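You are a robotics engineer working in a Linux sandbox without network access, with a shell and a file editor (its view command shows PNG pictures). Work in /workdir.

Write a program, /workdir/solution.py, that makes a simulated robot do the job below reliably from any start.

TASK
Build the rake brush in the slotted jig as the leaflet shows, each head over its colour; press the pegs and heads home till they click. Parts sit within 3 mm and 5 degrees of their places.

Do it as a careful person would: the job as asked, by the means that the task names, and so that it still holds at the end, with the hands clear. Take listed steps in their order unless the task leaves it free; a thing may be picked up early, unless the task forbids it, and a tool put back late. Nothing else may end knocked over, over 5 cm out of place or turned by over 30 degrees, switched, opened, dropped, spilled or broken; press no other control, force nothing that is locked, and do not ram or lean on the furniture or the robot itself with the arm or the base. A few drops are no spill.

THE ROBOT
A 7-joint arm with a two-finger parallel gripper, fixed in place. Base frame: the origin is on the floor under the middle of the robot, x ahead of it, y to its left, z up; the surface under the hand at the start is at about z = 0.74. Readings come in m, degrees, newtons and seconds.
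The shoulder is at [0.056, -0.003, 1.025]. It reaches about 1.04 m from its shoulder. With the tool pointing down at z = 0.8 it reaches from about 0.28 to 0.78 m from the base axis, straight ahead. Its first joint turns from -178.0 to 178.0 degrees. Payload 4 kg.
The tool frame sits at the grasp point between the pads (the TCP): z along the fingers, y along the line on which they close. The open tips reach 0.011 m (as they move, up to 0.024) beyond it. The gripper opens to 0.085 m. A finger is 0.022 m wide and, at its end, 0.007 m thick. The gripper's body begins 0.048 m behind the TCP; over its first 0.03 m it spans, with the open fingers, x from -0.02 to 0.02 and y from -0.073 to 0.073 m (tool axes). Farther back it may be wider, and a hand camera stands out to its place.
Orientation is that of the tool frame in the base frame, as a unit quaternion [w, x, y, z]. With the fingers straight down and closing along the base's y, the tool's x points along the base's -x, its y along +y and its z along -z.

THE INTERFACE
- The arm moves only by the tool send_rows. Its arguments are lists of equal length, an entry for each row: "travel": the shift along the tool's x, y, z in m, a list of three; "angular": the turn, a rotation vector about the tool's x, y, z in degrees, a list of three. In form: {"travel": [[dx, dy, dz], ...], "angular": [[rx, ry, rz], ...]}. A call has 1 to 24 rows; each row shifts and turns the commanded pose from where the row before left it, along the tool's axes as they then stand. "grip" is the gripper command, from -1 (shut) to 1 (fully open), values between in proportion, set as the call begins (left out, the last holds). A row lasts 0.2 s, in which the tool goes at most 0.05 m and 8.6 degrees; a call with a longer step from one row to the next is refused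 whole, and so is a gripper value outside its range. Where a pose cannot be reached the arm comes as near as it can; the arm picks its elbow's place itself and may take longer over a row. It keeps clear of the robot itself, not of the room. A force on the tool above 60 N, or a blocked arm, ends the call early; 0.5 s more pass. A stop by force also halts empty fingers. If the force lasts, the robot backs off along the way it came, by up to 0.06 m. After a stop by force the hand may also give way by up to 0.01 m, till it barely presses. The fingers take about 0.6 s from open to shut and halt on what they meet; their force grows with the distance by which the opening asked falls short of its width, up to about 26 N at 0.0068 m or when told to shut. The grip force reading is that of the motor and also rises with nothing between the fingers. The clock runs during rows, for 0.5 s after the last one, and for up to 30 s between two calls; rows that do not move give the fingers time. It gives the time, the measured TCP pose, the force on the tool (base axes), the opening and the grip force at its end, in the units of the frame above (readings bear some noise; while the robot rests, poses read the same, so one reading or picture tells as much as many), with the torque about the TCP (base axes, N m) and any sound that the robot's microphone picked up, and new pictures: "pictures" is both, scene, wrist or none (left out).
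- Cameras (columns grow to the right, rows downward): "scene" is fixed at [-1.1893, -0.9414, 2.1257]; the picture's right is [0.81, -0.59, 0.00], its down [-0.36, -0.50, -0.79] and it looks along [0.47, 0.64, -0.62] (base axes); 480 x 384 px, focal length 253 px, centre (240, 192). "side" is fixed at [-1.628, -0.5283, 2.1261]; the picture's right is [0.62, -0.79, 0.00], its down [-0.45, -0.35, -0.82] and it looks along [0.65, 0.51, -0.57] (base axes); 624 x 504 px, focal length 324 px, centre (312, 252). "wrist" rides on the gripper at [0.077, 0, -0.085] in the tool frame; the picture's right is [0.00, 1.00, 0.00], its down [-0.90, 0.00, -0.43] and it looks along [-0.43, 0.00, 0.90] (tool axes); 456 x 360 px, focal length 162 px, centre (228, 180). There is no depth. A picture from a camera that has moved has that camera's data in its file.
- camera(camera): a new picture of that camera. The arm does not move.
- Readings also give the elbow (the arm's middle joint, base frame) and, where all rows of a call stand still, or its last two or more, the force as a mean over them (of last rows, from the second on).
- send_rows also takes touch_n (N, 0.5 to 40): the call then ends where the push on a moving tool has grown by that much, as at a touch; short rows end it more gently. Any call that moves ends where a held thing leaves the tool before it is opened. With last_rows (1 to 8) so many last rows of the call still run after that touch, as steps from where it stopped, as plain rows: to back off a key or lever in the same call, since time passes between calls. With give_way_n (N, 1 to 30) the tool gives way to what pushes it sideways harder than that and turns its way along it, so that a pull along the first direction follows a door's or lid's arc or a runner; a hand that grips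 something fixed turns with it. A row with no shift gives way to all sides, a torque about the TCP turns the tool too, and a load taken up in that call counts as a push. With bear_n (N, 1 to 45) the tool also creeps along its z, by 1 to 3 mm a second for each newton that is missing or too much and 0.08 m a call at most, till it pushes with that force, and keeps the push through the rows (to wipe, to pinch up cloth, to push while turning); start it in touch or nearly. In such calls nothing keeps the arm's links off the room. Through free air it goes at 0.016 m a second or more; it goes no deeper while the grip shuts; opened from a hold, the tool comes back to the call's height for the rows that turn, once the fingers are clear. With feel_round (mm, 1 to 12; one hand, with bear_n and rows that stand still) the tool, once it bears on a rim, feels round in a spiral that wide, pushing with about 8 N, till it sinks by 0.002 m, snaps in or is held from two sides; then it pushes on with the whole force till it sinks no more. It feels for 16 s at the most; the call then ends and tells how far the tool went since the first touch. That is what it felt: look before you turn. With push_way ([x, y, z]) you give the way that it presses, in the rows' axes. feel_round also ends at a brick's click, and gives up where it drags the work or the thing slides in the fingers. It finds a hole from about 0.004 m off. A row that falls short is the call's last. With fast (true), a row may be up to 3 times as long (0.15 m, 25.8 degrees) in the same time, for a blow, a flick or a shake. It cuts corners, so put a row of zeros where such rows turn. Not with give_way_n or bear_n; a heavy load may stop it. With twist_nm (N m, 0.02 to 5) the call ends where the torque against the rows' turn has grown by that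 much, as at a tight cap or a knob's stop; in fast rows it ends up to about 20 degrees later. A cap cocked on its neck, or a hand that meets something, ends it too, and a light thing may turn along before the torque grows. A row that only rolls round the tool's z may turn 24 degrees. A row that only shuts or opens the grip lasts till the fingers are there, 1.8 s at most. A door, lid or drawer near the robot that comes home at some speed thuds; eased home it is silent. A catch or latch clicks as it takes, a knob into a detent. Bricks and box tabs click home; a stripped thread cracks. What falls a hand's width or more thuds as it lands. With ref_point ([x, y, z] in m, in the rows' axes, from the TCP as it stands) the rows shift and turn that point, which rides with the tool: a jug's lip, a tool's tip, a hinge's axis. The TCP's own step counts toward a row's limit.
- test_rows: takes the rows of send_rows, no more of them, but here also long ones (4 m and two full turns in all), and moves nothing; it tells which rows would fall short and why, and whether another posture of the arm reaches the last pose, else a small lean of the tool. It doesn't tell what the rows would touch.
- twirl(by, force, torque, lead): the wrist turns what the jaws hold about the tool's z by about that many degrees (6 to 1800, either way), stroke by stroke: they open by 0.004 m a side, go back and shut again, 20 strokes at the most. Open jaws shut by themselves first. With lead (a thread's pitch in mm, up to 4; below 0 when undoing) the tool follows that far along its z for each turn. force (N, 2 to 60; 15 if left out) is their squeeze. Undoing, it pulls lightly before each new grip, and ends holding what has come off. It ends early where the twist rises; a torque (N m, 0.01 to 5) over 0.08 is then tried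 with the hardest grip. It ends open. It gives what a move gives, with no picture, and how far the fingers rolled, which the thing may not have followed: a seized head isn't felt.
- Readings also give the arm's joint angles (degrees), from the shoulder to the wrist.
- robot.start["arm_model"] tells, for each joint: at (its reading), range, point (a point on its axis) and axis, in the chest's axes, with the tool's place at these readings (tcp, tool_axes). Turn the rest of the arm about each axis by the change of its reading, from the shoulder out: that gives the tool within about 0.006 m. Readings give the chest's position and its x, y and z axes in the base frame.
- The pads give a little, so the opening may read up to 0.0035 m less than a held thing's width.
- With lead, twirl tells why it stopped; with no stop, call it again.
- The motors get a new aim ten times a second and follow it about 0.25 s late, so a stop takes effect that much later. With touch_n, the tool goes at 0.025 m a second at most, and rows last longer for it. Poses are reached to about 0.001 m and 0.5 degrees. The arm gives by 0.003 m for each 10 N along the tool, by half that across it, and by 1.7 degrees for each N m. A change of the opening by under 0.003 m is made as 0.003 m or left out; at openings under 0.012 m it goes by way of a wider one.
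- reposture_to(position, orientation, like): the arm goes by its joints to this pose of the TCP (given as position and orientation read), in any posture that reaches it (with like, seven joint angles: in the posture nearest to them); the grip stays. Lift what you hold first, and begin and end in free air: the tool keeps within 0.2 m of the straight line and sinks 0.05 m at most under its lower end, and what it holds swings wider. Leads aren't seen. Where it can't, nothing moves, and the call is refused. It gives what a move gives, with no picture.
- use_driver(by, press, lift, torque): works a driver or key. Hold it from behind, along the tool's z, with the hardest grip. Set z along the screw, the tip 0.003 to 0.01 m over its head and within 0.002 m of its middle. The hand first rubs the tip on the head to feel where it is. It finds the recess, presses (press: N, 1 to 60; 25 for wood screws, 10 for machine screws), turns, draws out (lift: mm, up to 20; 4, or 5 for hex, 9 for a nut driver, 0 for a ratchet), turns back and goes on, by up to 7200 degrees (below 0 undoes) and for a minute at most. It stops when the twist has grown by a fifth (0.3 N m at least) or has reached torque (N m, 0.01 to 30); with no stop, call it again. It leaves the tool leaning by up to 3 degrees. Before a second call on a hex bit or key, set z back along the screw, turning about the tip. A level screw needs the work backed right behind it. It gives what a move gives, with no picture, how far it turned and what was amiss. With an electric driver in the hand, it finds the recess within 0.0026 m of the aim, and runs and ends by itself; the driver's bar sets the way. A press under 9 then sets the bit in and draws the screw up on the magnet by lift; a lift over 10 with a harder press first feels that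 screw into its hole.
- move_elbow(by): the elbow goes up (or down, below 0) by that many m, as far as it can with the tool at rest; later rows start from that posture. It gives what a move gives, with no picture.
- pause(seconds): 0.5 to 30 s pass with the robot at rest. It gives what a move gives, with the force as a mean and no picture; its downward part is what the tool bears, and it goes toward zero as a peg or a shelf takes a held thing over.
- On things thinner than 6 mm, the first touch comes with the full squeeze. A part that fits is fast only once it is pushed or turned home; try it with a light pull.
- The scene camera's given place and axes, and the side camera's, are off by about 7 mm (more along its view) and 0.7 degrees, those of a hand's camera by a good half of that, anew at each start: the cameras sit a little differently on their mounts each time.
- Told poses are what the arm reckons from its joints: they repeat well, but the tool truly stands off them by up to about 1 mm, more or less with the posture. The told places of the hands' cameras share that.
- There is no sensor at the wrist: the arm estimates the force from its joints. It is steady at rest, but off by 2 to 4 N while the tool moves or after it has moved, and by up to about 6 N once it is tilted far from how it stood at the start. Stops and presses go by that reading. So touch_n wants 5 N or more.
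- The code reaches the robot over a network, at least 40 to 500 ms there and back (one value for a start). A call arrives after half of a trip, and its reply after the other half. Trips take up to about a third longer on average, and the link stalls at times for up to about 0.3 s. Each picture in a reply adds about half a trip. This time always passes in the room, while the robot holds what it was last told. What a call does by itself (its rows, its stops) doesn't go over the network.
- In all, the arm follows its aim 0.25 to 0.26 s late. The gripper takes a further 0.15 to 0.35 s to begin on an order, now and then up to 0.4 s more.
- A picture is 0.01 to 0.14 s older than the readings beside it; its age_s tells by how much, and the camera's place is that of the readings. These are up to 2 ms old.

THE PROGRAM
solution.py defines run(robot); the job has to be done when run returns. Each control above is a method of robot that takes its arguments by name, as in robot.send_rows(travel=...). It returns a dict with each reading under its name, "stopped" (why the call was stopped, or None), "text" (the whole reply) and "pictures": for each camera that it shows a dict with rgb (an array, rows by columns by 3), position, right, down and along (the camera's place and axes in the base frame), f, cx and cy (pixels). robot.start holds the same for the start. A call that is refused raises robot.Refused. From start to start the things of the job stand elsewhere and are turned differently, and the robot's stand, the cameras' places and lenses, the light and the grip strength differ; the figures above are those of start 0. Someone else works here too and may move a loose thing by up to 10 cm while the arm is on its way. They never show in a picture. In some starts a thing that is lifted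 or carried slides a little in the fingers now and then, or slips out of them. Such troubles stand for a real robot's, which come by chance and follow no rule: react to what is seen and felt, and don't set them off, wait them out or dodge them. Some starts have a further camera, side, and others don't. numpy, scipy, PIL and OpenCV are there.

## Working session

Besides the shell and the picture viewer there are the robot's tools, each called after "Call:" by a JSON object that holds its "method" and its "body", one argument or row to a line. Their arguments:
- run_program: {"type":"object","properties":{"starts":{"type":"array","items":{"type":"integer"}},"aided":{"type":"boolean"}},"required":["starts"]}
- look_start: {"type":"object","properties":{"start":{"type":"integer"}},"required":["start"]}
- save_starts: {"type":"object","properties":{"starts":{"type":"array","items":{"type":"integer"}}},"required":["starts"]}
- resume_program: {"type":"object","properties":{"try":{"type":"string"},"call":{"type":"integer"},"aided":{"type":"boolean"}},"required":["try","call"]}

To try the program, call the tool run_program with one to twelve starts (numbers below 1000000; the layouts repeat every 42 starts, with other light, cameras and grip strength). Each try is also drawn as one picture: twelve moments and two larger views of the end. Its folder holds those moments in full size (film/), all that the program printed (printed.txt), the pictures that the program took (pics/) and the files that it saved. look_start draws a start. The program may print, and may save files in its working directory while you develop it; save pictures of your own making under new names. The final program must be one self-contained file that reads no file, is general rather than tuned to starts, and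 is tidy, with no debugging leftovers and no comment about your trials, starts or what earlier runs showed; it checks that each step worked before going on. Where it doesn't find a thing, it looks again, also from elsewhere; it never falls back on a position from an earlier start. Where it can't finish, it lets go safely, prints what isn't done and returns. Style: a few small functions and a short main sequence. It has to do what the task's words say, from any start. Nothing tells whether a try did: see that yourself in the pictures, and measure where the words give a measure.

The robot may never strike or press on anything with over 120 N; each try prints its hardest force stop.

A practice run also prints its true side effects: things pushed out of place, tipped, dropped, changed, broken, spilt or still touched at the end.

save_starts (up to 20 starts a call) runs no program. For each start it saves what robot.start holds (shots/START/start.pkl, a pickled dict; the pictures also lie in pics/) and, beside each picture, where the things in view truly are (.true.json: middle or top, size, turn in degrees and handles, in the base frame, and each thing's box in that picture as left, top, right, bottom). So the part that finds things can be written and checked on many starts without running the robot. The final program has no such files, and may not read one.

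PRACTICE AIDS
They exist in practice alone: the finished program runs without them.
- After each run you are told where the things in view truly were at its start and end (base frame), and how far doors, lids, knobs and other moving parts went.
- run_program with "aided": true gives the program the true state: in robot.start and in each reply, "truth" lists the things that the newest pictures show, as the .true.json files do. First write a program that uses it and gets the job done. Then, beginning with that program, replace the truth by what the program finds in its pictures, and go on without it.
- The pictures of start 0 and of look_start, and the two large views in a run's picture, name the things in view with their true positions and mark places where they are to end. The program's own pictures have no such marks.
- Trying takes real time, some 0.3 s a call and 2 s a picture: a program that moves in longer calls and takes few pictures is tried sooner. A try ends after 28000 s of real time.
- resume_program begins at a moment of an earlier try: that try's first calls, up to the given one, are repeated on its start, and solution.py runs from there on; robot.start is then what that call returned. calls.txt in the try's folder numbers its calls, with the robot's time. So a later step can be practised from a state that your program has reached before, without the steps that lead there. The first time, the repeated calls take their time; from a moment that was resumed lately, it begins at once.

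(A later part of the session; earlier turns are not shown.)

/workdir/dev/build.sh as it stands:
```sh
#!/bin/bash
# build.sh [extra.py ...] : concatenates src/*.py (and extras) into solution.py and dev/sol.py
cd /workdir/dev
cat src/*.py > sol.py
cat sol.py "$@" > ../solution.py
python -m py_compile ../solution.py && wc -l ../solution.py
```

```bash
cd /workdir; grep -v "find \|    fit\|leaflet" runs/030_start28/log.txt | grep -v "repo \|send  " | head -80
```

```text
   #2 t538 send {'grip': 1.0} [-32.9, -32.0, 284.9] w85.1 [-0.8, -0.7, -0.2]  
   #24 t608 send {'grip': 1.0} [7.3, 270.0, 189.6] w85.1 [-0.8, 0.3, 0.8]  
== mount yoke
  located yoke [147.0, -281.0, 5.0] true-est [-1.2, 0.1, 0.0] tilt 0/0 2.6s
== make room for yoke
  plan_parking False 0.4s
   #30 t649 send {'grip': -1.0} [65.3, -225.9, 47.7] w0.0 [-0.9, -0.2, 0.9]  
   #33 t660 send {'touch_n': 7} [180.2, -259.5, 26.0] w0.0 [0.6, -0.6, 1.5]  
   #34 t666 send {'touch_n': 12} [66.9, -206.9, 34.1] w0.0 [-1.6, -1.4, 4.7] stopped in row 24: TOUCH; the commanded pose now lies on the row's line, as far along as t 
   #37 t672 send {'grip': 1.0} [119.5, -257.3, 86.5] w84.7 [-0.3, -1.5, 1.2]  
   #61 t741 send {'grip': 1.0} [7.5, 270.1, 189.1] w84.7 [-0.8, 0.0, 0.0]  
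== mount yoke
  located yoke [78.0, -252.0, 5.0] true-est [-0.7, -0.3, 0.0] tilt 0/0 3.5s
  pick cost 3.8 w22/28 [78.0, -234.0, 27.0] z [-0.   -0.71 -0.71] goal [0.0, 0.0, 123.0] put z [ 0.   -0.71 -0.71]
   #67 t756 send {'grip': -0.34} [-8.5, -213.9, 56.3] w27.6 [-1.3, 0.4, 0.4]  
   #71 t766 send {'touch_n': 7} [78.9, -233.5, 29.5] w27.6 [-1.9, 1.0, 5.2]  
   #72 t768 send {'grip': -1.0} [78.5, -233.4, 29.1] w22.0 [-1.9, -0.0, 4.6]  
   held yoke true-est [0.3, -0.2, 0.4] tilt 0/0
   hover yoke true-est [0.2, -0.9, 0.3] tilt 0/0
   #78 t776 send {'touch_n': 7} [-0.4, 18.1, 203.5] w22.0 [-0.7, 0.2, 1.8]  
   #88 t788 send {'touch_n': 7} [0.4, 18.6, 152.0] w22.0 [0.3, -1.5, 3.2]  
  enter True calls 12 off [0.4, 0.1, -0.1]
   before release yoke true-est [-0.1, -0.1, 0.3] tilt 0/0
   #95 t796 send {'grip': -0.27} [0.5, 18.5, 151.7] w30.8 [-1.0, -0.1, 1.5]  
   #99 t801 send {'grip': 1.0} [1.0, 48.4, 250.2] w85.1 [-0.7, -0.4, 1.7]  
   mounted yoke true-est [0.6, -0.1, 0.0] tilt 0/0
```

```bash
cd /workdir; for s in 24 25 26; do echo "=== $s"; awk '/== mount rush/{p=1} /== mount (flax|pine|hemp|heather)/{p=0} p' runs/028_start$s/log.txt | grep -v "^   #\|find \|leaflet" | head -30; done
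```

```text
=== 24
== mount rush head
    fit rush head 0.75 [-18.0, -92.0, 9.0]
  located rush head [-18.0, -92.0, 9.0] true-est [-0.4, -0.8, -0.3] tilt 90/90 2.3s
  pick cost 3.1 w18/24 [-16.0, -103.0, 28.0] z [-0.06  0.5  -0.87] goal [0.0, 0.0, 153.0] put z [-0.   -0.87 -0.5 ]
!! pick something is in the way at the rush head
    fit rush head 0.77 [-17.0, -92.0, 9.0]
    fit pine head 0.61 [-100.0, 11.0, 9.0]
    fit flax head 0.6 [-118.0, 119.0, 9.0]
== mount rush head
    fit rush head 0.75 [-17.0, -92.0, 9.0]
  located rush head [-17.0, -92.0, 9.0] true-est [-0.5, -0.7, -0.3] tilt 90/90 2.4s
  pick cost 3.1 w18/24 [-17.0, -100.0, 28.0] z [-0.06  0.5  -0.87] goal [0.0, 0.0, 153.0] put z [-0.   -0.87 -0.5 ]
   held rush head true-est [0.0, -0.2, -0.9] tilt 88/90
   hover rush head true-est [0.1, 0.3, 0.3] tilt 2/0
  enter True calls 38 off [3.7, 4.0, 5.0]
   before release rush head true-est [0.2, -2.3, 2.7] tilt 5/1
   mounted rush head true-est [-1.6, 1.0, 1.0] tilt 3/0
=== 25
== mount rush head
    fit rush head 0.73 [-117.0, -157.0, 9.0]
  located rush head [-117.0, -157.0, 9.0] true-est [0.2, 0.2, -0.3] tilt 90/90 3.0s
  pick cost 2.4 w18/29 [-117.0, -156.0, 29.0] z [-0.06 -0.38 -0.92] goal [0.0, 0.0, 153.0] put z [-0.   -0.92 -0.38]
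   held rush head true-est [-0.8, 0.1, -0.9] tilt 90/90
   hover rush head true-est [0.3, 2.1, -1.0] tilt 2/0
  enter False calls 48 off [0.3, 0.2, 15.2]
   before release rush head true-est [-0.2, 2.2, -0.4] tilt 4/0
   mounted rush head true-est [0.2, 1.0, 1.0] tilt 2/0
=== 26
== mount rush head
    fit rush head 0.7 [-160.0, -125.0, 9.0]
  located rush head [-160.0, -125.0, 9.0] true-est [-1.0, 1.3, -0.3] tilt 90/90 3.1s
  pick cost 2.1 w18/35 [-165.0, -129.0, 24.0] z [ 0.61  0.61 -0.5 ] goal [0.0, 0.0, 153.0] put z [-0.   -0.5  -0.87]
   held rush head true-est [-0.3, 0.6, -0.1] tilt 90/90
   hover rush head true-est [-0.6, -10.8, -2.1] tilt 38/0
  enter True calls 7 off [1.0, 1.1, 5.5]
   before release rush head true-est [-0.5, -10.5, 4.3] tilt 48/1
  press rush head
!! press_home the rush head isn't in its place
    fit rush head 0.72 [-88.0, -213.0, 9.0]
    fit pine head 0.56 [-111.0, -24.0, 9.0]
    fit flax head 0.68 [-38.0, -219.0, 9.0]
== mount rush head
    fit rush head 0.71 [-88.0, -213.0, 9.0]
  located rush head [-88.0, -213.0, 9.0] true-est [-1.0, 0.5, -0.3] tilt 90/90 2.5s
  pick cost 2.7 w18/35 [-99.0, -215.0, 29.0] z [ 0.38  0.07 -0.92] goal [0.0, 0.0, 153.0] put z [-0.   -0.92 -0.38]
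   held rush head true-est [-1.2, -0.2, -0.9] tilt 90/90
!! mount the arm was stopped: the held thing left the tool; the commanded pose is now the measured one
    fit rush head 0.59 [27.0, -165.0, 21.0]
    fit pine head 0.55 [-111.0, -24.0, 9.0]
    fit flax head 0.68 [-33.0, -229.0, 9.0]
== mount rush head
    fit rush head 0.64 [27.0, -166.0, 21.0]
  located rush head [27.0, -166.0, 21.0] true-est [-0.2, 1.0, -0.3] tilt 89/90 3.0s
== make room for rush head
  plan_parking True 1.7s
  pick cost 1.9 w18/29 [7.0, -167.0, 41.0] z [ 0.13  0.01 -0.99] goal [-154.0, -120.0, 10.0] put z [-0.13 -0.   -0.99]
   held rush head true-est [0.4, -0.4, 0.0] tilt 89/90
   hover rush head true-est [0.1, 0.3, 0.0] tilt 89/90
```

```bash
cd /workdir; grep -h "hover\|enter" runs/02[458]_start*/log.txt | grep -A1 "hover.*head" | grep -v "^--" | paste - - | awk '{print $2,$5,$6,$7,$9,"calls",$13}' | sort | awk '{printf "%s; ", $0} END{print ""}' | fold -w 4000
```

```text
False off [0.3, 0.2, hover calls [0.0,; None off [0.2, 0.3, hover calls [0.4,; None off [0.4, -0.8, hover calls [5.8,; None off [0.6, -0.1, hover calls [0.2,; True off [0.1, -0.5, hover calls [0.3,; True off [0.1, -0.9, hover calls [0.2,; True off [0.2, -1.1, hover calls [-0.3,; True off [0.3, 0.3, hover calls [-0.2,; True off [0.6, -0.4, hover calls [-0.5,; True off [0.6, 0.2, hover calls [1.8,; True off [0.6, 0.7, hover calls [0.4,; True off [0.7, -0.6, hover calls [0.1,; True off [0.7, 0.2, hover calls [-0.2,; True off [0.7, 0.4, hover calls [0.0,; True off [0.8, 0.3, hover calls [-0.1,; True off [0.8, 0.7, hover calls [-0.0,; True off [0.8, 0.8, hover calls [-0.1,; True off [0.9, -0.0, hover calls [0.1,; True off [1.0, -0.6, hover calls [-0.5,; True off [1.2, -2.1, hover calls [0.3,; True off [1.5, 1.0, hover calls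 [0.2,; True off [3.7, 4.0, hover calls [-0.1,; flax [-0.1, -1.3, 0.4] 1/0 calls 9; flax [-0.7, 0.5, 1.9] 89/90 calls true-est; flax [0.0, -0.2, 0.2] 0/0 calls 9; flax [0.1, 0.4, -0.5] 0/0 calls 8; flax [0.2, -0.5, 1.2] 1/0 calls 7; flax [0.2, 0.5, 0.1] 0/0 calls 8; flax [0.3, -1.4, 1.0] 86/90 calls true-est; flax [0.4, -0.4, 0.8] 90/90 calls [-0.6,; flax [0.6, 0.3, -0.1] 1/0 calls 7; flax [0.6, 0.5, 0.4] 0/0 calls 8; flax [0.9, 0.1, 0.7] 90/90 calls [0.1,; heather [-0.2, -1.2, 6.2] 80/90 calls [0.1,; heather [-0.3, 0.2, 0.1] 0/0 calls 8; heather [-0.3, 1.2, -0.1] 1/0 calls 7; heather [-0.4, -0.1, 1.2] 2/0 calls 7; heather [-0.6, 1.0, 2.0] 0/0 calls 7; heather [-0.7, 0.7, 0.2] 1/0 calls 10; heather [-0.7, 2.5, 0.7] 89/90 calls [-0.8,; heather [0.2, 1.3, -0.7] 1/0 calls 10; heather [0.3, -0.3, -0.0] 90/90 calls true-est; heather [0.3, 0.1, 1.9] 84/90 calls [-0.6,; heather [0.3, 0.9, -0.5] 1/0 calls 9; heather [0.5, 1.6, 0.9] 0/0 calls 8; heather [0.6, -1.2, 1.0] 1/0 calls 28; heather [0.8, 0.6, 2.7] 83/90 calls [0.8,; heather [1.0, -0.1, 2.2] 82/90 calls [0.3,; heather [1.5, -0.2, 0.0] 2/0 calls 8; hemp [-0.0, 0.8, -0.4] 90/90 calls [-0.3,; hemp [-0.1, -0.2, 1.4] 2/0 calls 8; hemp [-0.2, -0.1, 1.5] 1/0 calls 9; hemp [-0.2, 0.1, -0.8] 95/90 calls [-0.2,; hemp [-0.2, 0.6, 0.0] 1/0 calls 9; hemp [-0.3, 0.1, 0.5] 1/0 calls 8; hemp [-0.4, 0.0, -0.5] 89/90 calls [-0.3,; hemp [-0.5, 0.6, 0.1] 1/0 calls 8; hemp [-0.9, -0.5, 0.2] 1/0 calls 8; hemp [0.1, -0.6, 0.0] 0/0 calls 7; hemp [0.4, 0.2, 0.4] 1/0 calls 8; hemp [0.4, 0.6, 0.0] 1/0 calls 9; hemp [1.4, 0.1, 0.1] 94/90 calls [-0.2,; pine [-0.1, -0.6, -0.3] 85/90 calls true-est; pine [-0.1, 0.0, 1.2] 0/0 calls 8; pine [-0.3, 0.3, -0.1] 1/0 calls 8; pine [-0.5, -0.3, 0.2] 0/0 calls 9; pine [0.1, 0.3, 1.1] 1/0 calls 8; pine [0.3, -0.1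, 0.8] 0/0 calls 11; pine [0.4, -0.0, 0.6] 1/0 calls 8; pine [0.4, -0.2, 0.0] 1/0 calls 12; pine [0.7, 1.0, 1.0] 1/0 calls 8; rush [-0.0, 0.5, 1.4] 1/0 calls 8; rush [-0.1, 0.8, -0.1] 0/0 calls 10; rush [-0.1, 1.1, 1.4] 1/0 calls 8; rush [-0.4, 0.2, 1.6] 0/0 calls 8; rush [-0.5, 0.0, 0.3] 90/90 calls [0.6,; rush [-0.6, -10.8, -2.1] 38/0 calls 7; rush [-0.8, -0.7, -0.7] 0/0 calls 12; rush [0.0, 0.6, 0.9] 0/0 calls 8; rush [0.1, 0.3, 0.0] 89/90 calls true-est; rush [0.1, 1.1, 0.8] 0/0 calls 8; rush [0.2, -0.6, -0.4] 90/90 calls true-est; rush [0.3, 0.1, 0.5] 0/0 calls 8; rush [0.4, -0.3, -1.0] 0/0 calls 12; stock -0.4, 0.3] tilt hover calls [0.7,; stock -0.6, 0.1] tilt hover calls [1.9,; stock 0.3, 1.3] tilt hover calls [0.3,; stock 0.7, -0.8] tilt hover calls [0.0,; stock 0.7, 0.1] tilt hover calls [0.5,; stock 0.9, 0.6] tilt hover calls [0.6,; yoke -0.0, -0.1] tilt hover calls [0.2,; yoke -0.5, -0.3] tilt hover calls [-0.8,; 
```

```bash
cd /workdir/dev; ./build.sh debug.py; df -h /workdir | tail -1
```

```text
1575 ../solution.py
/dev/vda        252G  6.6G   75G   9% /
```

Call:
{"method": "run_program", "body": {
  "starts": [42,43,44,45,46,47,48,49,50,51,52,53],
  "aided": true
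}}

```text
start 42: the program ran to its end; ended at 1595 s after 811 calls; force stops 0; side effects: none; picture: runs/031_start42/film.png
truly, at the start (base frame, m): brush stock middle [0.458, -0.35, 0.751], turned -109.0 degrees; brush yoke middle [0.252, -0.625, 0.745], turned 46.0 degrees; short cane middle [0.678, -0.364, 0.778], turned -135.0 degrees; short cane middle [0.649, -0.393, 0.778], turned -135.0 degrees; short cane middle [0.62, -0.422, 0.778], turned -135.0 degrees; short cane middle [0.591, -0.451, 0.778], turned -135.0 degrees; short cane middle [0.562, -0.48, 0.778], turned -135.0 degrees; flax brush head middle [0.284, -0.687, 0.761], turned 61.0 degrees; pine brush head middle [0.292, -0.791, 0.749], turned 1.0 degrees; rush brush head middle [0.186, -0.591, 0.749], turned 155.0 degrees; heather brush head middle [0.249, -0.81, 0.749], turned 92.0 degrees; hemp brush head middle [0.34, -0.508, 0.749], turned 134.0 degrees
truly, at the end (base frame, m): brush stock middle [0.438, -0.51, 0.802], turned -135.0 degrees; brush yoke middle [0.438, -0.51, 0.868], turned 45.0 degrees; short cane middle [0.469, -0.478, 0.875], turned 136.0 degrees; short cane middle [0.454, -0.494, 0.875], turned 135.0 degrees; short cane middle [0.438, -0.51, 0.875], turned 136.0 degrees; short cane middle [0.423, -0.525, 0.875], turned 136.0 degrees; short cane middle [0.407, -0.541, 0.875], turned -135.0 degrees; flax brush head middle [0.469, -0.478, 0.928], turned 37.0 degrees; pine brush head middle [0.454, -0.494, 0.928], turned 13.0 degrees; rush brush head middle [0.438, -0.51, 0.928], turned 46.0 degrees; heather brush head middle [0.423, -0.525, 0.928], turned 59.0 degrees; hemp brush head middle [0.407, -0.541, 0.928], turned 58.0 degrees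; locking peg middle [0.391, -0.556, 0.866], turned 118.0 degrees; locking peg middle [0.485, -0.463, 0.866], turned 40.0 degrees; rake brush leaflet middle [0.596, -0.667, 0.873], turned -135.0 degrees
Trying again: the arm was stopped: the held thing left the tool; the commanded pose is now the measured one.
The brush is built.
calls 811 t 1595 mounted 14 clicks 7 parked hemp peg heat pine flax cpu 247

start 43: the simulator could not run this start; take another

start 44: the program ran to its end; ended at 1924 s after 850 calls; force stops 0; side effects: none; picture: runs/031_start44/film.png
truly, at the start (base frame, m): brush stock middle [0.462, 0.209, 0.751], turned -105.0 degrees; brush yoke middle [0.472, -0.273, 0.745], turned 15.0 degrees; short cane middle [0.637, 0.272, 0.778], turned -90.0 degrees; short cane middle [0.637, 0.231, 0.778], turned -90.0 degrees; short cane middle [0.637, 0.19, 0.778], turned -90.0 degrees; short cane middle [0.637, 0.149, 0.778], turned -90.0 degrees; flax brush head middle [0.551, -0.108, 0.756], turned -113.0 degrees; pine brush head middle [0.371, -0.049, 0.749], turned -51.0 degrees; rush brush head middle [0.441, 0.009, 0.749], turned 70.0 degrees; heather brush head middle [0.664, -0.188, 0.749], turned -178.0 degrees; twine bridle middle [0.46, 0.385, 0.749], turned -90.0 degrees; brass collar middle [0.46, 0.46, 0.751], turned -90.0 degrees; clamp ring middle [0.46, 0.54, 0.744], turned -90.0 degrees
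truly, at the end (base frame, m): brush stock middle [0.57, 0.0, 0.802], turned -90.0 degrees; brush yoke middle [0.57, 0.0, 0.868], turned 90.0 degrees; short cane middle [0.571, 0.044, 0.875], turned -90.0 degrees; short cane middle [0.57, 0.022, 0.875], turned -89.0 degrees; short cane middle [0.57, 0.0, 0.875], turned -90.0 degrees; short cane middle [0.57, -0.022, 0.875], turned -91.0 degrees; short cane middle [0.571, -0.044, 0.875], turned -92.0 degrees; flax brush head middle [0.57, 0.044, 0.928], turned -80.0 degrees; pine brush head middle [0.57, 0.022, 0.928], turned 99.0 degrees; rush brush head middle [0.57, 0.0, 0.928], turned 91.0 degrees; heather brush head middle [0.57, -0.023, 0.928], turned 10.0 degrees; hemp brush head middle [0.571, -0.045, 0.928], turned -76.0 degrees; locking peg middle [0.57, 0.066, 0.866], turned -76.0 degrees; locking peg middle [0.57, -0.066, 0.866], turned -152.0 degrees; rake brush leaflet middle [0.798, 0.015, 0.873], turned -89.0 degrees
Trying again: a part slipped out of the fingers.
Trying again: the arm was stopped: the held thing left the tool; the commanded pose is now the measured one.
The brush is built.
calls 850 t 1924 mounted 14 clicks 7 parked peg hemp peg peg flax flax cpu 289

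start 45: the simulator could not run this start; take another

start 46: the simulator could not run this start; take another

start 47: the program ran to its end; ended at 6875 s after 2445 calls; force stops 0; side effects: none; picture: runs/031_start47/film.png
truly, at the start (base frame, m): brush stock middle [0.533, 0.059, 0.751], turned -73.0 degrees; brush yoke middle [0.506, -0.195, 0.745], turned -55.0 degrees; short cane middle [0.687, 0.172, 0.778], turned -90.0 degrees; short cane middle [0.687, 0.131, 0.778], turned -90.0 degrees; short cane middle [0.687, 0.09, 0.778], turned -90.0 degrees; short cane middle [0.687, 0.049, 0.778], turned -90.0 degrees; short cane middle [0.687, 0.008, 0.778], turned -90.0 degrees; flax brush head middle [0.468, -0.141, 0.759], turned 116.0 degrees; pine brush head middle [0.682, -0.171, 0.749], turned 17.0 degrees; rush brush head middle [0.507, -0.143, 0.755], turned 81.0 degrees; heather brush head middle [0.465, -0.204, 0.749], turned 111.0 degrees; hemp brush head middle [0.454, -0.24, 0.749], turned 116.0 degrees; locking peg middle [0.43, 0.058, 0.746], turned -117.0 degrees; locking peg middle [0.522, -0.077, 0.746], turned 162.0 degrees; twine bridle middle [0.51, 0.285, 0.749], turned -90.0 degrees; brass collar middle [0.51, 0.36, 0.751], turned -90.0 degrees
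truly, at the end (base frame, m): brush stock middle [0.62, -0.099, 0.802], turned -90.0 degrees; brush yoke middle [0.62, -0.099, 0.868], turned -90.0 degrees; short cane middle [0.62, -0.056, 0.875], turned -90.0 degrees; short cane middle [0.62, -0.078, 0.875], turned -91.0 degrees; short cane middle [0.62, -0.099, 0.875], turned -90.0 degrees; short cane middle [0.62, -0.121, 0.875], turned -82.0 degrees; short cane middle [0.62, -0.144, 0.875], turned 179.0 degrees; flax brush head middle [0.499, 0.05, 0.749], turned 1.0 degrees; pine brush head middle [0.5, -0.339, 0.749], turned 0.0 degrees; rush brush head middle [0.53, -0.101, 0.749], turned 178.0 degrees; heather brush head middle [0.602, -0.12, 0.935], turned 83.0 degrees; hemp brush head middle [0.62, -0.144, 0.928], turned 91.0 degrees; locking peg middle [0.62, -0.165, 0.866], turned -114.0 degrees; locking peg middle [0.62, -0.034, 0.866], turned 36.0 degrees; rake brush leaflet middle [0.825, -0.017, 0.873], turned -94.0 degrees
Trying again: the fingers missed the peg.
Trying again: the arm was stopped: the held thing left the tool; the commanded pose is now the measured one.
Trying again: the heather head isn't in its place.
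Trying again: the heather head isn't in its place.
Trying again: the heather head isn't in its place.
Trying again: the heather head isn't in its place.
Trying again: the heather head isn't in its place.
Trying again: the heather head isn't in its place.
Trying again: the heather head isn't in its place.
Trying again: the heather head isn't in its place.
Trying again: the heather head isn't in its place.
Trying again: the heather head isn't in its place.
Trying again: the heather head isn't in its place.
Trying again: the heather head isn't in its place.
Trying again: the heather head isn't in its place.
Trying again: the heather head isn't in its place.
Not in place: heather head, rush head, pine head, flax head.
calls 2445 t 6875 mounted 10 clicks 3 parked pine flax rush [yoke 11 [0.0, 0.0]] peg [heat 48 [1.0, 0.0]] cpu 1746

start 48: the program ran to its end; ended at 5105 s after 1999 calls; force stops 0; side effects: rake hemp on the floor; picture: runs/031_start48/film.png
truly, at the start (base frame, m): brush stock middle [0.461, 0.12, 0.751], turned -90.0 degrees; brush yoke middle [0.494, -0.059, 0.745], turned 84.0 degrees; short cane middle [0.637, 0.222, 0.778], turned -90.0 degrees; short cane middle [0.637, 0.181, 0.778], turned -90.0 degrees; short cane middle [0.637, 0.14, 0.778], turned -90.0 degrees; short cane middle [0.637, 0.099, 0.778], turned -90.0 degrees; short cane middle [0.637, 0.058, 0.778], turned -90.0 degrees; flax brush head middle [0.509, -0.332, 0.749], turned 43.0 degrees; pine brush head middle [0.526, -0.383, 0.749], turned 123.0 degrees; rush brush head middle [0.505, -0.221, 0.749], turned -105.0 degrees; heather brush head middle [0.548, 0.05, 0.749], turned 103.0 degrees; hemp brush head middle [0.406, -0.204, 0.749],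 turned 99.0 degrees; locking peg middle [0.391, 0.012, 0.746], turned -48.0 degrees; locking peg middle [0.406, -0.1, 0.746], turned -64.0 degrees; rake brush leaflet middle [0.778, 0.031, 0.873], turned -86.0 degrees; twine bridle middle [0.46, 0.335, 0.749], turned -90.0 degrees
truly, at the end (base frame, m): brush stock middle [0.57, -0.05, 0.802], turned -90.0 degrees; brush yoke middle [0.57, -0.05, 0.868], turned 90.0 degrees; short cane middle [0.57, -0.006, 0.875], turned -114.0 degrees; short cane middle [0.57, -0.028, 0.875], turned -90.0 degrees; short cane middle [0.57, -0.05, 0.875], turned -93.0 degrees; short cane middle [0.57, -0.072, 0.875], turned -92.0 degrees; short cane middle [0.57, -0.094, 0.875], turned -102.0 degrees; flax brush head middle [0.509, -0.332, 0.749], turned 43.0 degrees; pine brush head middle [0.526, -0.383, 0.749], turned 123.0 degrees; rush brush head middle [0.505, -0.221, 0.749], turned -105.0 degrees; hemp brush head middle [-0.019, 0.539, 0.009], turned 43.0 degrees; locking peg middle [0.57, -0.116, 0.867], turned -128.0 degrees; locking peg middle [0.57, 0.016, 0.865], turned 92.0 degrees; rake brush leaflet middle [0.778, 0.031, 0.873], turned -86.0 degrees
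Trying again: the hemp head isn't in its place.
Trying again: the hemp head isn't in its place.
Trying again: the hemp head isn't in its place.
Trying again: the hemp head isn't in its place.
Trying again: the hemp head isn't in its place.
Trying again: the hemp head isn't in its place.
Trying again: the hemp head isn't in its place.
Trying again: the hemp head isn't in its place.
Trying again: the hemp head isn't in its place.
Trying again: the hemp head isn't in its place.
Trying again: the hemp head isn't in its place.
Trying again: the hemp head isn't in its place.
Trying again: the hemp head isn't in its place.
Trying again: the hemp head isn't in its place.
Not in place: hemp head, heather head, rush head, pine head, flax head.
calls 1999 t 5105 mounted 9 clicks 2 parked heat peg [hemp 45 [3.0, 2.0]] cpu 1345

start 49: the program ran to its end; ended at 1285 s after 695 calls; force stops 0; side effects: none; picture: runs/031_start49/film.png
truly, at the start (base frame, m): brush stock middle [0.399, 0.039, 0.751], turned -91.0 degrees; brush yoke middle [0.407, -0.289, 0.745], turned -143.0 degrees; short cane middle [0.587, 0.122, 0.778], turned -90.0 degrees; short cane middle [0.587, -0.001, 0.778], turned -90.0 degrees; short cane middle [0.587, -0.042, 0.778], turned -90.0 degrees; flax brush head middle [0.435, -0.108, 0.749], turned 41.0 degrees; pine brush head middle [0.381, -0.12, 0.749], turned -129.0 degrees; rush brush head middle [0.598, -0.471, 0.749], turned -144.0 degrees; heather brush head middle [0.323, -0.296, 0.749], turned -83.0 degrees; locking peg middle [0.492, -0.291, 0.746], turned -65.0 degrees; brass collar middle [0.41, 0.31, 0.751], turned -90.0 degrees; twine bridle middle [0.41, 0.235, 0.749], turned -90.0 degrees; new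 tuft middle [0.51, 0.28, 0.777], turned -90.0 degrees; clamp ring middle [0.41, 0.39, 0.744], turned -90.0 degrees; paintbrush handle middle [0.5, 0.46, 0.799], turned -90.0 degrees
truly, at the end (base frame, m): brush stock middle [0.52, -0.15, 0.802], turned -90.0 degrees; brush yoke middle [0.52, -0.15, 0.868], turned -90.0 degrees; short cane middle [0.521, -0.106, 0.875], turned -89.0 degrees; short cane middle [0.52, -0.128, 0.875], turned -96.0 degrees; short cane middle [0.52, -0.15, 0.875], turned -90.0 degrees; short cane middle [0.52, -0.172, 0.875], turned -90.0 degrees; short cane middle [0.521, -0.194, 0.875], turned 1.0 degrees; flax brush head middle [0.52, -0.106, 0.928], turned 91.0 degrees; pine brush head middle [0.52, -0.128, 0.928], turned 91.0 degrees; rush brush head middle [0.52, -0.15, 0.928], turned 103.0 degrees; heather brush head middle [0.52, -0.172, 0.928], turned 102.0 degrees; locking peg middle [0.52, -0.084, 0.866], turned 59.0 degrees; locking peg middle [0.52, -0.216, 0.866], turned -86.0 degrees; rake brush leaflet middle [0.73, -0.147, 0.873], turned -91.0 degrees
The brush is built.
calls 695 t 1285 mounted 14 clicks 7 parked peg peg rush cpu 197

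start 50: the simulator could not run this start; take another

start 51: the program ran to its end; ended at 2103 s after 1047 calls; force stops 0; side effects: none; picture: runs/031_start51/film.png
truly, at the start (base frame, m): brush stock middle [0.542, -0.005, 0.751], turned -84.0 degrees; brush yoke middle [0.803, -0.409, 0.745], turned -142.0 degrees; short cane middle [0.737, 0.172, 0.778], turned -90.0 degrees; short cane middle [0.737, 0.131, 0.778], turned -90.0 degrees; flax brush head middle [0.703, -0.403, 0.757], turned -24.0 degrees; pine brush head middle [0.519, -0.332, 0.749], turned -49.0 degrees; rush brush head middle [0.581, -0.331, 0.749], turned 118.0 degrees; heather brush head middle [0.639, -0.336, 0.749], turned 77.0 degrees; hemp brush head middle [0.589, -0.262, 0.749], turned -110.0 degrees; madder ink bottle middle [0.56, -0.49, 0.775], turned -95.0 degrees
truly, at the end (base frame, m): brush stock middle [0.67, -0.1, 0.802], turned -90.0 degrees; brush yoke middle [0.671, -0.1, 0.868], turned -90.0 degrees; short cane middle [0.671, -0.056, 0.875], turned -167.0 degrees; short cane middle [0.671, -0.078, 0.875], turned -176.0 degrees; short cane middle [0.671, -0.1, 0.875], turned 172.0 degrees; short cane middle [0.67, -0.122, 0.875], turned 169.0 degrees; short cane middle [0.67, -0.144, 0.875], turned -100.0 degrees; flax brush head middle [0.67, -0.055, 0.928], turned 94.0 degrees; pine brush head middle [0.67, -0.078, 0.928], turned 4.0 degrees; rush brush head middle [0.67, -0.1, 0.928], turned -61.0 degrees; heather brush head middle [0.67, -0.122, 0.928], turned 81.0 degrees; hemp brush head middle [0.67, -0.144, 0.928], turned 106.0 degrees; locking peg middle [0.67, -0.166, 0.867], turned -88.0 degrees; locking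 peg middle [0.67, -0.034, 0.866], turned 121.0 degrees; rake brush leaflet middle [0.894, -0.1, 0.873], turned -90.0 degrees
Trying again: the arm was stopped: the held thing left the tool; the commanded pose is now the measured one.
Trying again: the rush head isn't in its place.
Trying again: a part slipped out of the fingers.
The brush is built.
calls 1047 t 2103 mounted 14 clicks 7 parked peg peg flax SHOVE SHOVE [peg 16 [-1.0, -1.0]] [hemp 48 [-0.0, -0.0]] [heat 11 [3.0, -2.0]] [rush 47 [0.0, -0.0]] cpu 400

start 52: the program ran to its end; ended at 1398 s after 738 calls; force stops 0; side effects: none; picture: runs/031_start52/film.png
truly, at the start (base frame, m): brush stock middle [0.615, 0.136, 0.751], turned -91.0 degrees; brush yoke middle [0.757, -0.244, 0.745], turned -89.0 degrees; short cane middle [0.737, 0.172, 0.778], turned -90.0 degrees; short cane middle [0.737, 0.131, 0.778], turned -90.0 degrees; short cane middle [0.737, 0.09, 0.778], turned -90.0 degrees; short cane middle [0.737, 0.049, 0.778], turned -90.0 degrees; short cane middle [0.737, 0.008, 0.778], turned -90.0 degrees; flax brush head middle [0.504, -0.279, 0.749], turned 155.0 degrees; pine brush head middle [0.745, -0.129, 0.749], turned 54.0 degrees; rush brush head middle [0.557, -0.344, 0.749], turned 69.0 degrees; heather brush head middle [0.588, -0.254, 0.749], turned 10.0 degrees; hemp brush head middle [0.544, -0.108, 0.749], turned 49.0 degrees; locking peg middle [0.664, -0.207, 0.746], turned 84.0 degrees; twine bridle middle [0.56, 0.285, 0.749], turned -90.0 degrees; brass collar middle [0.56, 0.36, 0.751], turned -90.0 degrees; new tuft middle [0.66, 0.33, 0.777], turned -90.0 degrees
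truly, at the end (base frame, m): brush stock middle [0.67, -0.1, 0.802], turned -90.0 degrees; brush yoke middle [0.67, -0.1, 0.868], turned -90.0 degrees; short cane middle [0.671, -0.056, 0.875], turned 180.0 degrees; short cane middle [0.67, -0.078, 0.875], turned -179.0 degrees; short cane middle [0.671, -0.1, 0.875], turned -178.0 degrees; short cane middle [0.671, -0.122, 0.875], turned -88.0 degrees; short cane middle [0.671, -0.144, 0.875], turned -89.0 degrees; flax brush head middle [0.67, -0.057, 0.928], turned 91.0 degrees; pine brush head middle [0.67, -0.078, 0.928], turned -139.0 degrees; rush brush head middle [0.67, -0.1, 0.928], turned 91.0 degrees; heather brush head middle [0.67, -0.122, 0.928], turned 89.0 degrees; hemp brush head middle [0.671, -0.144, 0.928], turned 90.0 degrees; locking peg middle [0.67, -0.034, 0.866], turned 113.0 degrees; locking peg middle [0.67, -0.166, 0.866], turned -152.0 degrees; rake brush leaflet middle [0.889, -0.083, 0.873], turned -89.0 degrees
Trying again: the fingers missed the peg.
The brush is built.
calls 738 t 1398 mounted 14 clicks 7 parked peg pine peg cpu 226

start 53: the program ran to its end; ended at 1812 s after 804 calls; force stops 0; side effects: none; picture: runs/031_start53/film.png
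truly, at the start (base frame, m): brush stock middle [0.512, -0.044, 0.751], turned -98.0 degrees; brush yoke middle [0.762, -0.552, 0.745], turned 4.0 degrees; short cane middle [0.687, 0.072, 0.778], turned -90.0 degrees; flax brush head middle [0.535, -0.476, 0.749], turned -101.0 degrees; pine brush head middle [0.722, -0.39, 0.749], turned -33.0 degrees; rush brush head middle [0.507, -0.295, 0.749], turned -168.0 degrees; heather brush head middle [0.445, -0.247, 0.749], turned -14.0 degrees; hemp brush head middle [0.699, -0.14, 0.749], turned 154.0 degrees; locking peg middle [0.706, -0.242, 0.746], turned -118.0 degrees; madder ink bottle middle [0.51, -0.59, 0.775], turned -95.0 degrees
truly, at the end (base frame, m): brush stock middle [0.62, -0.2, 0.802], turned -90.0 degrees; brush yoke middle [0.621, -0.2, 0.868], turned -90.0 degrees; short cane middle [0.62, -0.156, 0.875], turned -90.0 degrees; short cane middle [0.621, -0.178, 0.875], turned -90.0 degrees; short cane middle [0.621, -0.2, 0.875], turned -87.0 degrees; short cane middle [0.621, -0.222, 0.875], turned -91.0 degrees; short cane middle [0.621, -0.244, 0.875], turned -91.0 degrees; flax brush head middle [0.62, -0.157, 0.928], turned 91.0 degrees; pine brush head middle [0.62, -0.178, 0.928], turned 133.0 degrees; rush brush head middle [0.621, -0.2, 0.928], turned 96.0 degrees; heather brush head middle [0.621, -0.222, 0.928], turned 87.0 degrees; hemp brush head middle [0.62, -0.244, 0.928], turned 104.0 degrees; locking peg middle [0.62, -0.266, 0.866], turned -66.0 degrees; locking peg middle [0.62, -0.134, 0.866], turned 112.0 degrees; rake brush leaflet middle [0.844, -0.2, 0.873], turned -90.0 degrees
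Trying again: the fingers missed the peg.
The brush is built.
calls 804 t 1812 mounted 14 clicks 7 parked peg peg hemp SHOVE peg pine cpu 292
```

```bash
cd /workdir; ls -d runs/031*; awk '/== mount heather/{p=1} p' runs/031_start47/log.txt | head -100 | cut -c1-170
```

```text
runs/031_start42
runs/031_start43
runs/031_start44
runs/031_start45
runs/031_start46
runs/031_start47
runs/031_start48
runs/031_start49
runs/031_start50
runs/031_start51
runs/031_start52
runs/031_start53
== mount heather head
   #608 t1414 repo  [-105.2, -112.9, 103.9] w84.8 [0.7, 1.4, -0.0]  
   #609 t1416 send  [-104.7, -112.7, 104.4] w84.8 [0.8, 1.3, -0.3]  
   #610 t1420 repo  [-134.5, -21.7, 74.2] w84.8 [-0.1, -0.1, -1.6]  
   #611 t1422 send  [-134.5, -21.8, 74.4] w84.8 [-0.1, -0.1, -2.2]  
    fit heather head 0.59 [-155.0, -103.0, 9.0]
  located heather head [-155.0, -103.0, 9.0] true-est [0.1, -1.1, -0.3] tilt 90/90 3.3s
  pick cost 2.0 w18/35 [-153.0, -108.0, 29.0] z [-0.14  0.36 -0.92] goal [0.0, -22.0, 153.0] put z [-0.   -0.92 -0.38]
   #612 t1425 send {'grip': -0.18} [-134.5, -21.8, 74.4] w35.3 [0.0, 0.1, -2.0]  
   #613 t1428 repo  [-153.7, -107.2, 63.7] w35.3 [-0.2, 0.1, -0.6]  
   #614 t1431 send {'touch_n': 7} [-153.8, -107.1, 28.2] w35.3 [-0.7, 1.2, -0.3]  
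   #615 t1432 send {'grip': -1.0} [-153.7, -107.2, 28.6] w17.9 [-0.4, 1.2, -0.0]  
   #616 t1434 send  [-153.2, -107.2, 63.9] w17.9 [-1.3, 1.6, -0.5]  
   #617 t1435 send  [-153.2, -107.3, 63.6] w17.9 [-1.1, 1.5, -0.3]  
   held heather head true-est [-0.0, -0.9, -0.6] tilt 90/90
   #618 t1437 repo  [-203.1, -107.3, 63.4] w17.9 [-0.2, 0.3, -1.0]  
   #619 t1441 repo  [-126.3, -54.7, 145.1] w17.9 [-1.2, 0.9, -2.0]  
   #620 t1445 repo  [-50.4, -3.1, 225.9] w17.9 [-0.2, 0.0, -0.2]  
   #621 t1446 repo  [0.0, -2.9, 226.1] w17.9 [-1.1, 0.3, -0.2]  
   #622 t1448 send  [-0.2, -2.5, 226.4] w17.9 [-0.5, 1.1, 0.0]  
   hover heather head true-est [-0.6, 0.6, 0.9] tilt 2/0
   #623 t1449 send {'touch_n': 7} [-0.2, -2.7, 211.9] w17.9 [0.4, 0.5, -0.1]  
   #624 t1450 send  [-0.1, -2.7, 208.7] w17.9 [-0.7, 0.7, 1.1]  
   #625 t1452 send  [0.1, -2.7, 205.7] w17.9 [-0.3, -0.1, 1.4]  
   #626 t1453 send  [0.3, -3.2, 205.3] w17.9 [-0.4, -0.3, 4.1]  
   #627 t1454 send  [-0.3, -4.0, 205.0] w17.9 [-0.7, -1.1, 5.3]  
   #628 t1456 send  [0.9, -4.6, 205.0] w17.9 [-1.1, -1.0, 5.4]  
   #629 t1457 send  [1.9, -3.6, 204.7] w17.9 [-0.7, -1.5, 6.6]  
   #630 t1458 send  [1.5, -2.2, 205.2] w17.9 [-0.2, -1.4, 6.4]  
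   #631 t1459 send  [-0.2, -1.0, 205.1] w17.9 [-0.4, -1.2, 5.6]  
   #632 t1460 send  [-1.9, -1.7, 205.3] w17.9 [-0.0, -1.3, 5.9]  
   #633 t1462 send  [-2.7, -2.5, 205.2] w17.9 [-0.3, -1.1, 6.3]  
   #634 t1463 send  [-2.3, -4.9, 204.9] w17.9 [-0.3, -0.4, 5.7]  
   #635 t1464 send  [-0.6, -6.3, 204.8] w17.9 [-0.2, -0.3, 5.6]  
   #636 t1466 send  [0.5, -6.7, 204.7] w17.9 [-0.6, 0.3, 6.1]  
   #637 t1467 send  [2.5, -6.0, 204.7] w17.9 [-0.2, 0.2, 6.0]  
   #638 t1468 send  [3.4, -4.7, 204.8] w17.9 [-0.9, -0.4, 6.0]  
   #639 t1469 send  [3.0, -2.6, 205.1] w17.9 [-0.0, -0.8, 5.8]  
   #640 t1470 send  [2.8, -1.4, 205.3] w17.9 [-0.4, -1.1, 5.5]  
   #641 t1472 send  [1.3, 0.3, 205.4] w17.9 [-0.3, -1.3, 5.0]  
   #642 t1473 send  [0.2, 0.9, 205.4] w17.9 [-0.1, -0.6, 4.9]  
   #643 t1474 send  [-2.3, 0.7, 205.2] w17.9 [-0.1, -0.8, 4.9]  
   #644 t1475 send  [-3.5, -0.3, 205.2] w17.9 [-0.7, -0.9, 5.3]  
   #645 t1476 send  [-4.0, -1.7, 205.1] w17.9 [0.2, -0.0, 4.1]  
   #646 t1478 send  [-4.2, -3.2, 204.9] w17.9 [0.2, -0.1, 4.5]  
   #647 t1479 send  [-3.6, -4.8, 204.9] w17.9 [0.5, -0.1, 4.7]  
   #648 t1480 send  [-2.5, -6.5, 204.8] w17.9 [-0.2, -0.4, 4.3]  
   #649 t1481 send  [-1.5, -7.6, 204.7] w17.9 [-0.3, 0.2, 4.7]  
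   #650 t1482 send  [0.6, -8.1, 204.7] w17.9 [-0.1, -0.4, 4.3]  
   #651 t1484 send  [1.8, -7.9, 204.7] w17.9 [-0.5, -0.2, 5.2]  
   #652 t1485 send  [3.9, -7.1, 204.6] w17.9 [-0.4, 0.5, 5.0]  
   #653 t1486 send  [4.4, -5.8, 204.6] w17.9 [-1.4, 0.8, 5.1]  
   #654 t1487 send  [5.0, -3.8, 204.9] w17.9 [-1.1, 0.3, 5.9]  
   #655 t1488 send  [5.5, -2.2, 205.0] w17.9 [-0.4, -0.1, 6.0]  
   #656 t1489 send  [5.0, -0.3, 205.3] w17.9 [-0.6, -0.8, 4.6]  
   #657 t1490 send  [3.4, 0.7, 205.1] w17.9 [-0.2, -0.6, 5.9]  
   #658 t1492 send  [1.8, 2.0, 205.1] w17.9 [-0.2, -1.4, 5.3]  
   #659 t1493 send  [0.6, 2.3, 205.4] w17.9 [-0.4, -1.6, 6.1]  
   #660 t1494 send  [-1.6, 2.6, 205.3] w17.9 [-0.4, -1.2, 5.6]  
   #661 t1495 send  [-3.1, 2.1, 205.4] w17.9 [0.1, -1.2, 5.1]  
   #662 t1496 send  [-4.7, 1.1, 205.4] w17.9 [0.4, -0.9, 5.7]  
   #663 t1498 send  [-5.2, 0.3, 205.3] w17.9 [0.1, -1.0, 5.8]  
   #664 t1499 send  [-6.1, -1.5, 205.3] w17.9 [-0.0, -1.0, 5.0]  
   #665 t1500 send  [-6.2, -3.3, 205.2] w17.9 [-0.1, -0.8, 5.5]  
   #666 t1501 send  [-5.7, -4.5, 205.1] w17.9 [-0.3, 0.3, 5.5]  
   #667 t1503 send  [-5.1, -6.8, 204.9] w17.9 [-0.7, 0.1, 5.2]  
   #668 t1504 send  [-3.5, -7.5, 204.7] w17.9 [-0.7, -1.0, 5.2]  
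   #669 t1505 send  [0.8, -2.5, 204.9] w17.9 [-0.8, -0.2, 6.4]  
  enter False calls 48 off [0.8, 0.2, 13.9]
   #670 t1506 send  [0.3, -3.6, 204.5] w17.9 [-1.3, -0.5, 9.3]  
   #671 t1508 send  [0.9, -3.2, 204.0] w17.9 [-0.4, -1.0, 11.8]  
   #672 t1509 send  [1.1, -3.5, 203.0] w17.9 [1.2, -1.1, 12.3]  
   #673 t1510 send  [1.2, -3.1, 201.0] w17.9 [0.9, -1.0, 12.6]  
   #674 t1512 send  [0.7, -2.4, 198.5] w17.9 [1.4, 0.5, 12.8]  
   #675 t1513 send  [0.6, -2.5, 198.4] w17.9 [1.3, 0.9, 15.3]  
   #676 t1515 send  [0.7, -2.5, 198.2] w17.9 [0.8, 1.2, 18.7]  
   #677 t1516 send  [1.2, -2.5, 198.0] w17.9 [0.8, 1.3, 21.7]  
   #678 t1517 send  [1.2, -2.4, 198.0] w17.9 [1.0, 1.5, 23.3]  
   #679 t1519 send  [1.5, -2.2, 197.8] w17.9 [0.8, 1.9, 26.4]  
   #680 t1520 send  [1.6, -2.2, 197.6] w17.9 [0.6, 2.3, 29.3]  
   #681 t1522 send  [2.0, -2.0, 197.0] w17.9 [0.4, 2.6, 32.2]  
   #682 t1523 send  [1.9, -2.3, 191.6] w17.6 [-0.3, 2.7, 26.9]  
   #683 t1524 send  [1.6, -2.2, 191.2] w17.6 [-1.1, 2.8, 29.1]  
   #684 t1526 send  [2.0, -2.3, 190.9] w17.6 [-1.5, 3.3, 32.6]  
   #685 t1527 send  [1.9, -2.5, 190.1] w17.6 [-0.1, 2.4, 33.4]  
   #686 t1529 send  [2.5, -2.4, 189.3] w17.6 [-0.3, 2.5, 35.1]  
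   #687 t1530 send  [2.6, -2.3, 189.2] w17.6 [-0.4, 2.4, 35.1]  
   before release heather head true-est [-0.1, 5.2, 8.2] tilt 19/2
   #688 t1531 send  [2.3, -1.4, 190.0] w17.6 [0.3, 1.4, 2.7]  
   #689 t1533 send {'grip': -0.37} [2.4, -2.6, 189.4] w26.3 [-0.0, -0.3, 0.6]  
   #690 t1534 send  [2.6, 35.2, 204.2] w26.3 [-0.8, -0.2, 0.8]  
   #691 t1536 send  [2.3, 34.7, 244.1] w26.3 [-0.5, -0.2, -0.7]  
  press heather head
   #692 t1538 send {'grip': -1.0} [2.4, 34.5, 243.8] w0.0 [-0.2, -0.1, -0.6]  
   #693 t1540 repo  [2.5, 35.2, 334.1] w0.0 [-0.3, 0.7, 0.9]  
   #694 t1543 repo  [-0.4, -21.7, 334.2] w0.0 [-0.3, 0.6, 0.3]  
   #695 t1544 repo  [-0.2, -21.8, 305.1] w0.0 [0.2, 1.0, -0.6]  
   #696 t1548 send {'touch_n': 6} [0.2, -21.5, 245.2] w0.0 [-1.1, 1.3, -0.2]  
   #697 t1549 send  [0.3, -21.7, 243.2] w0.0 [-0.6, 1.6, -1.1]  
   #698 t1550 send  [0.2, -21.7, 240.7] w0.0 [0.1, 1.0, -0.7]  
```

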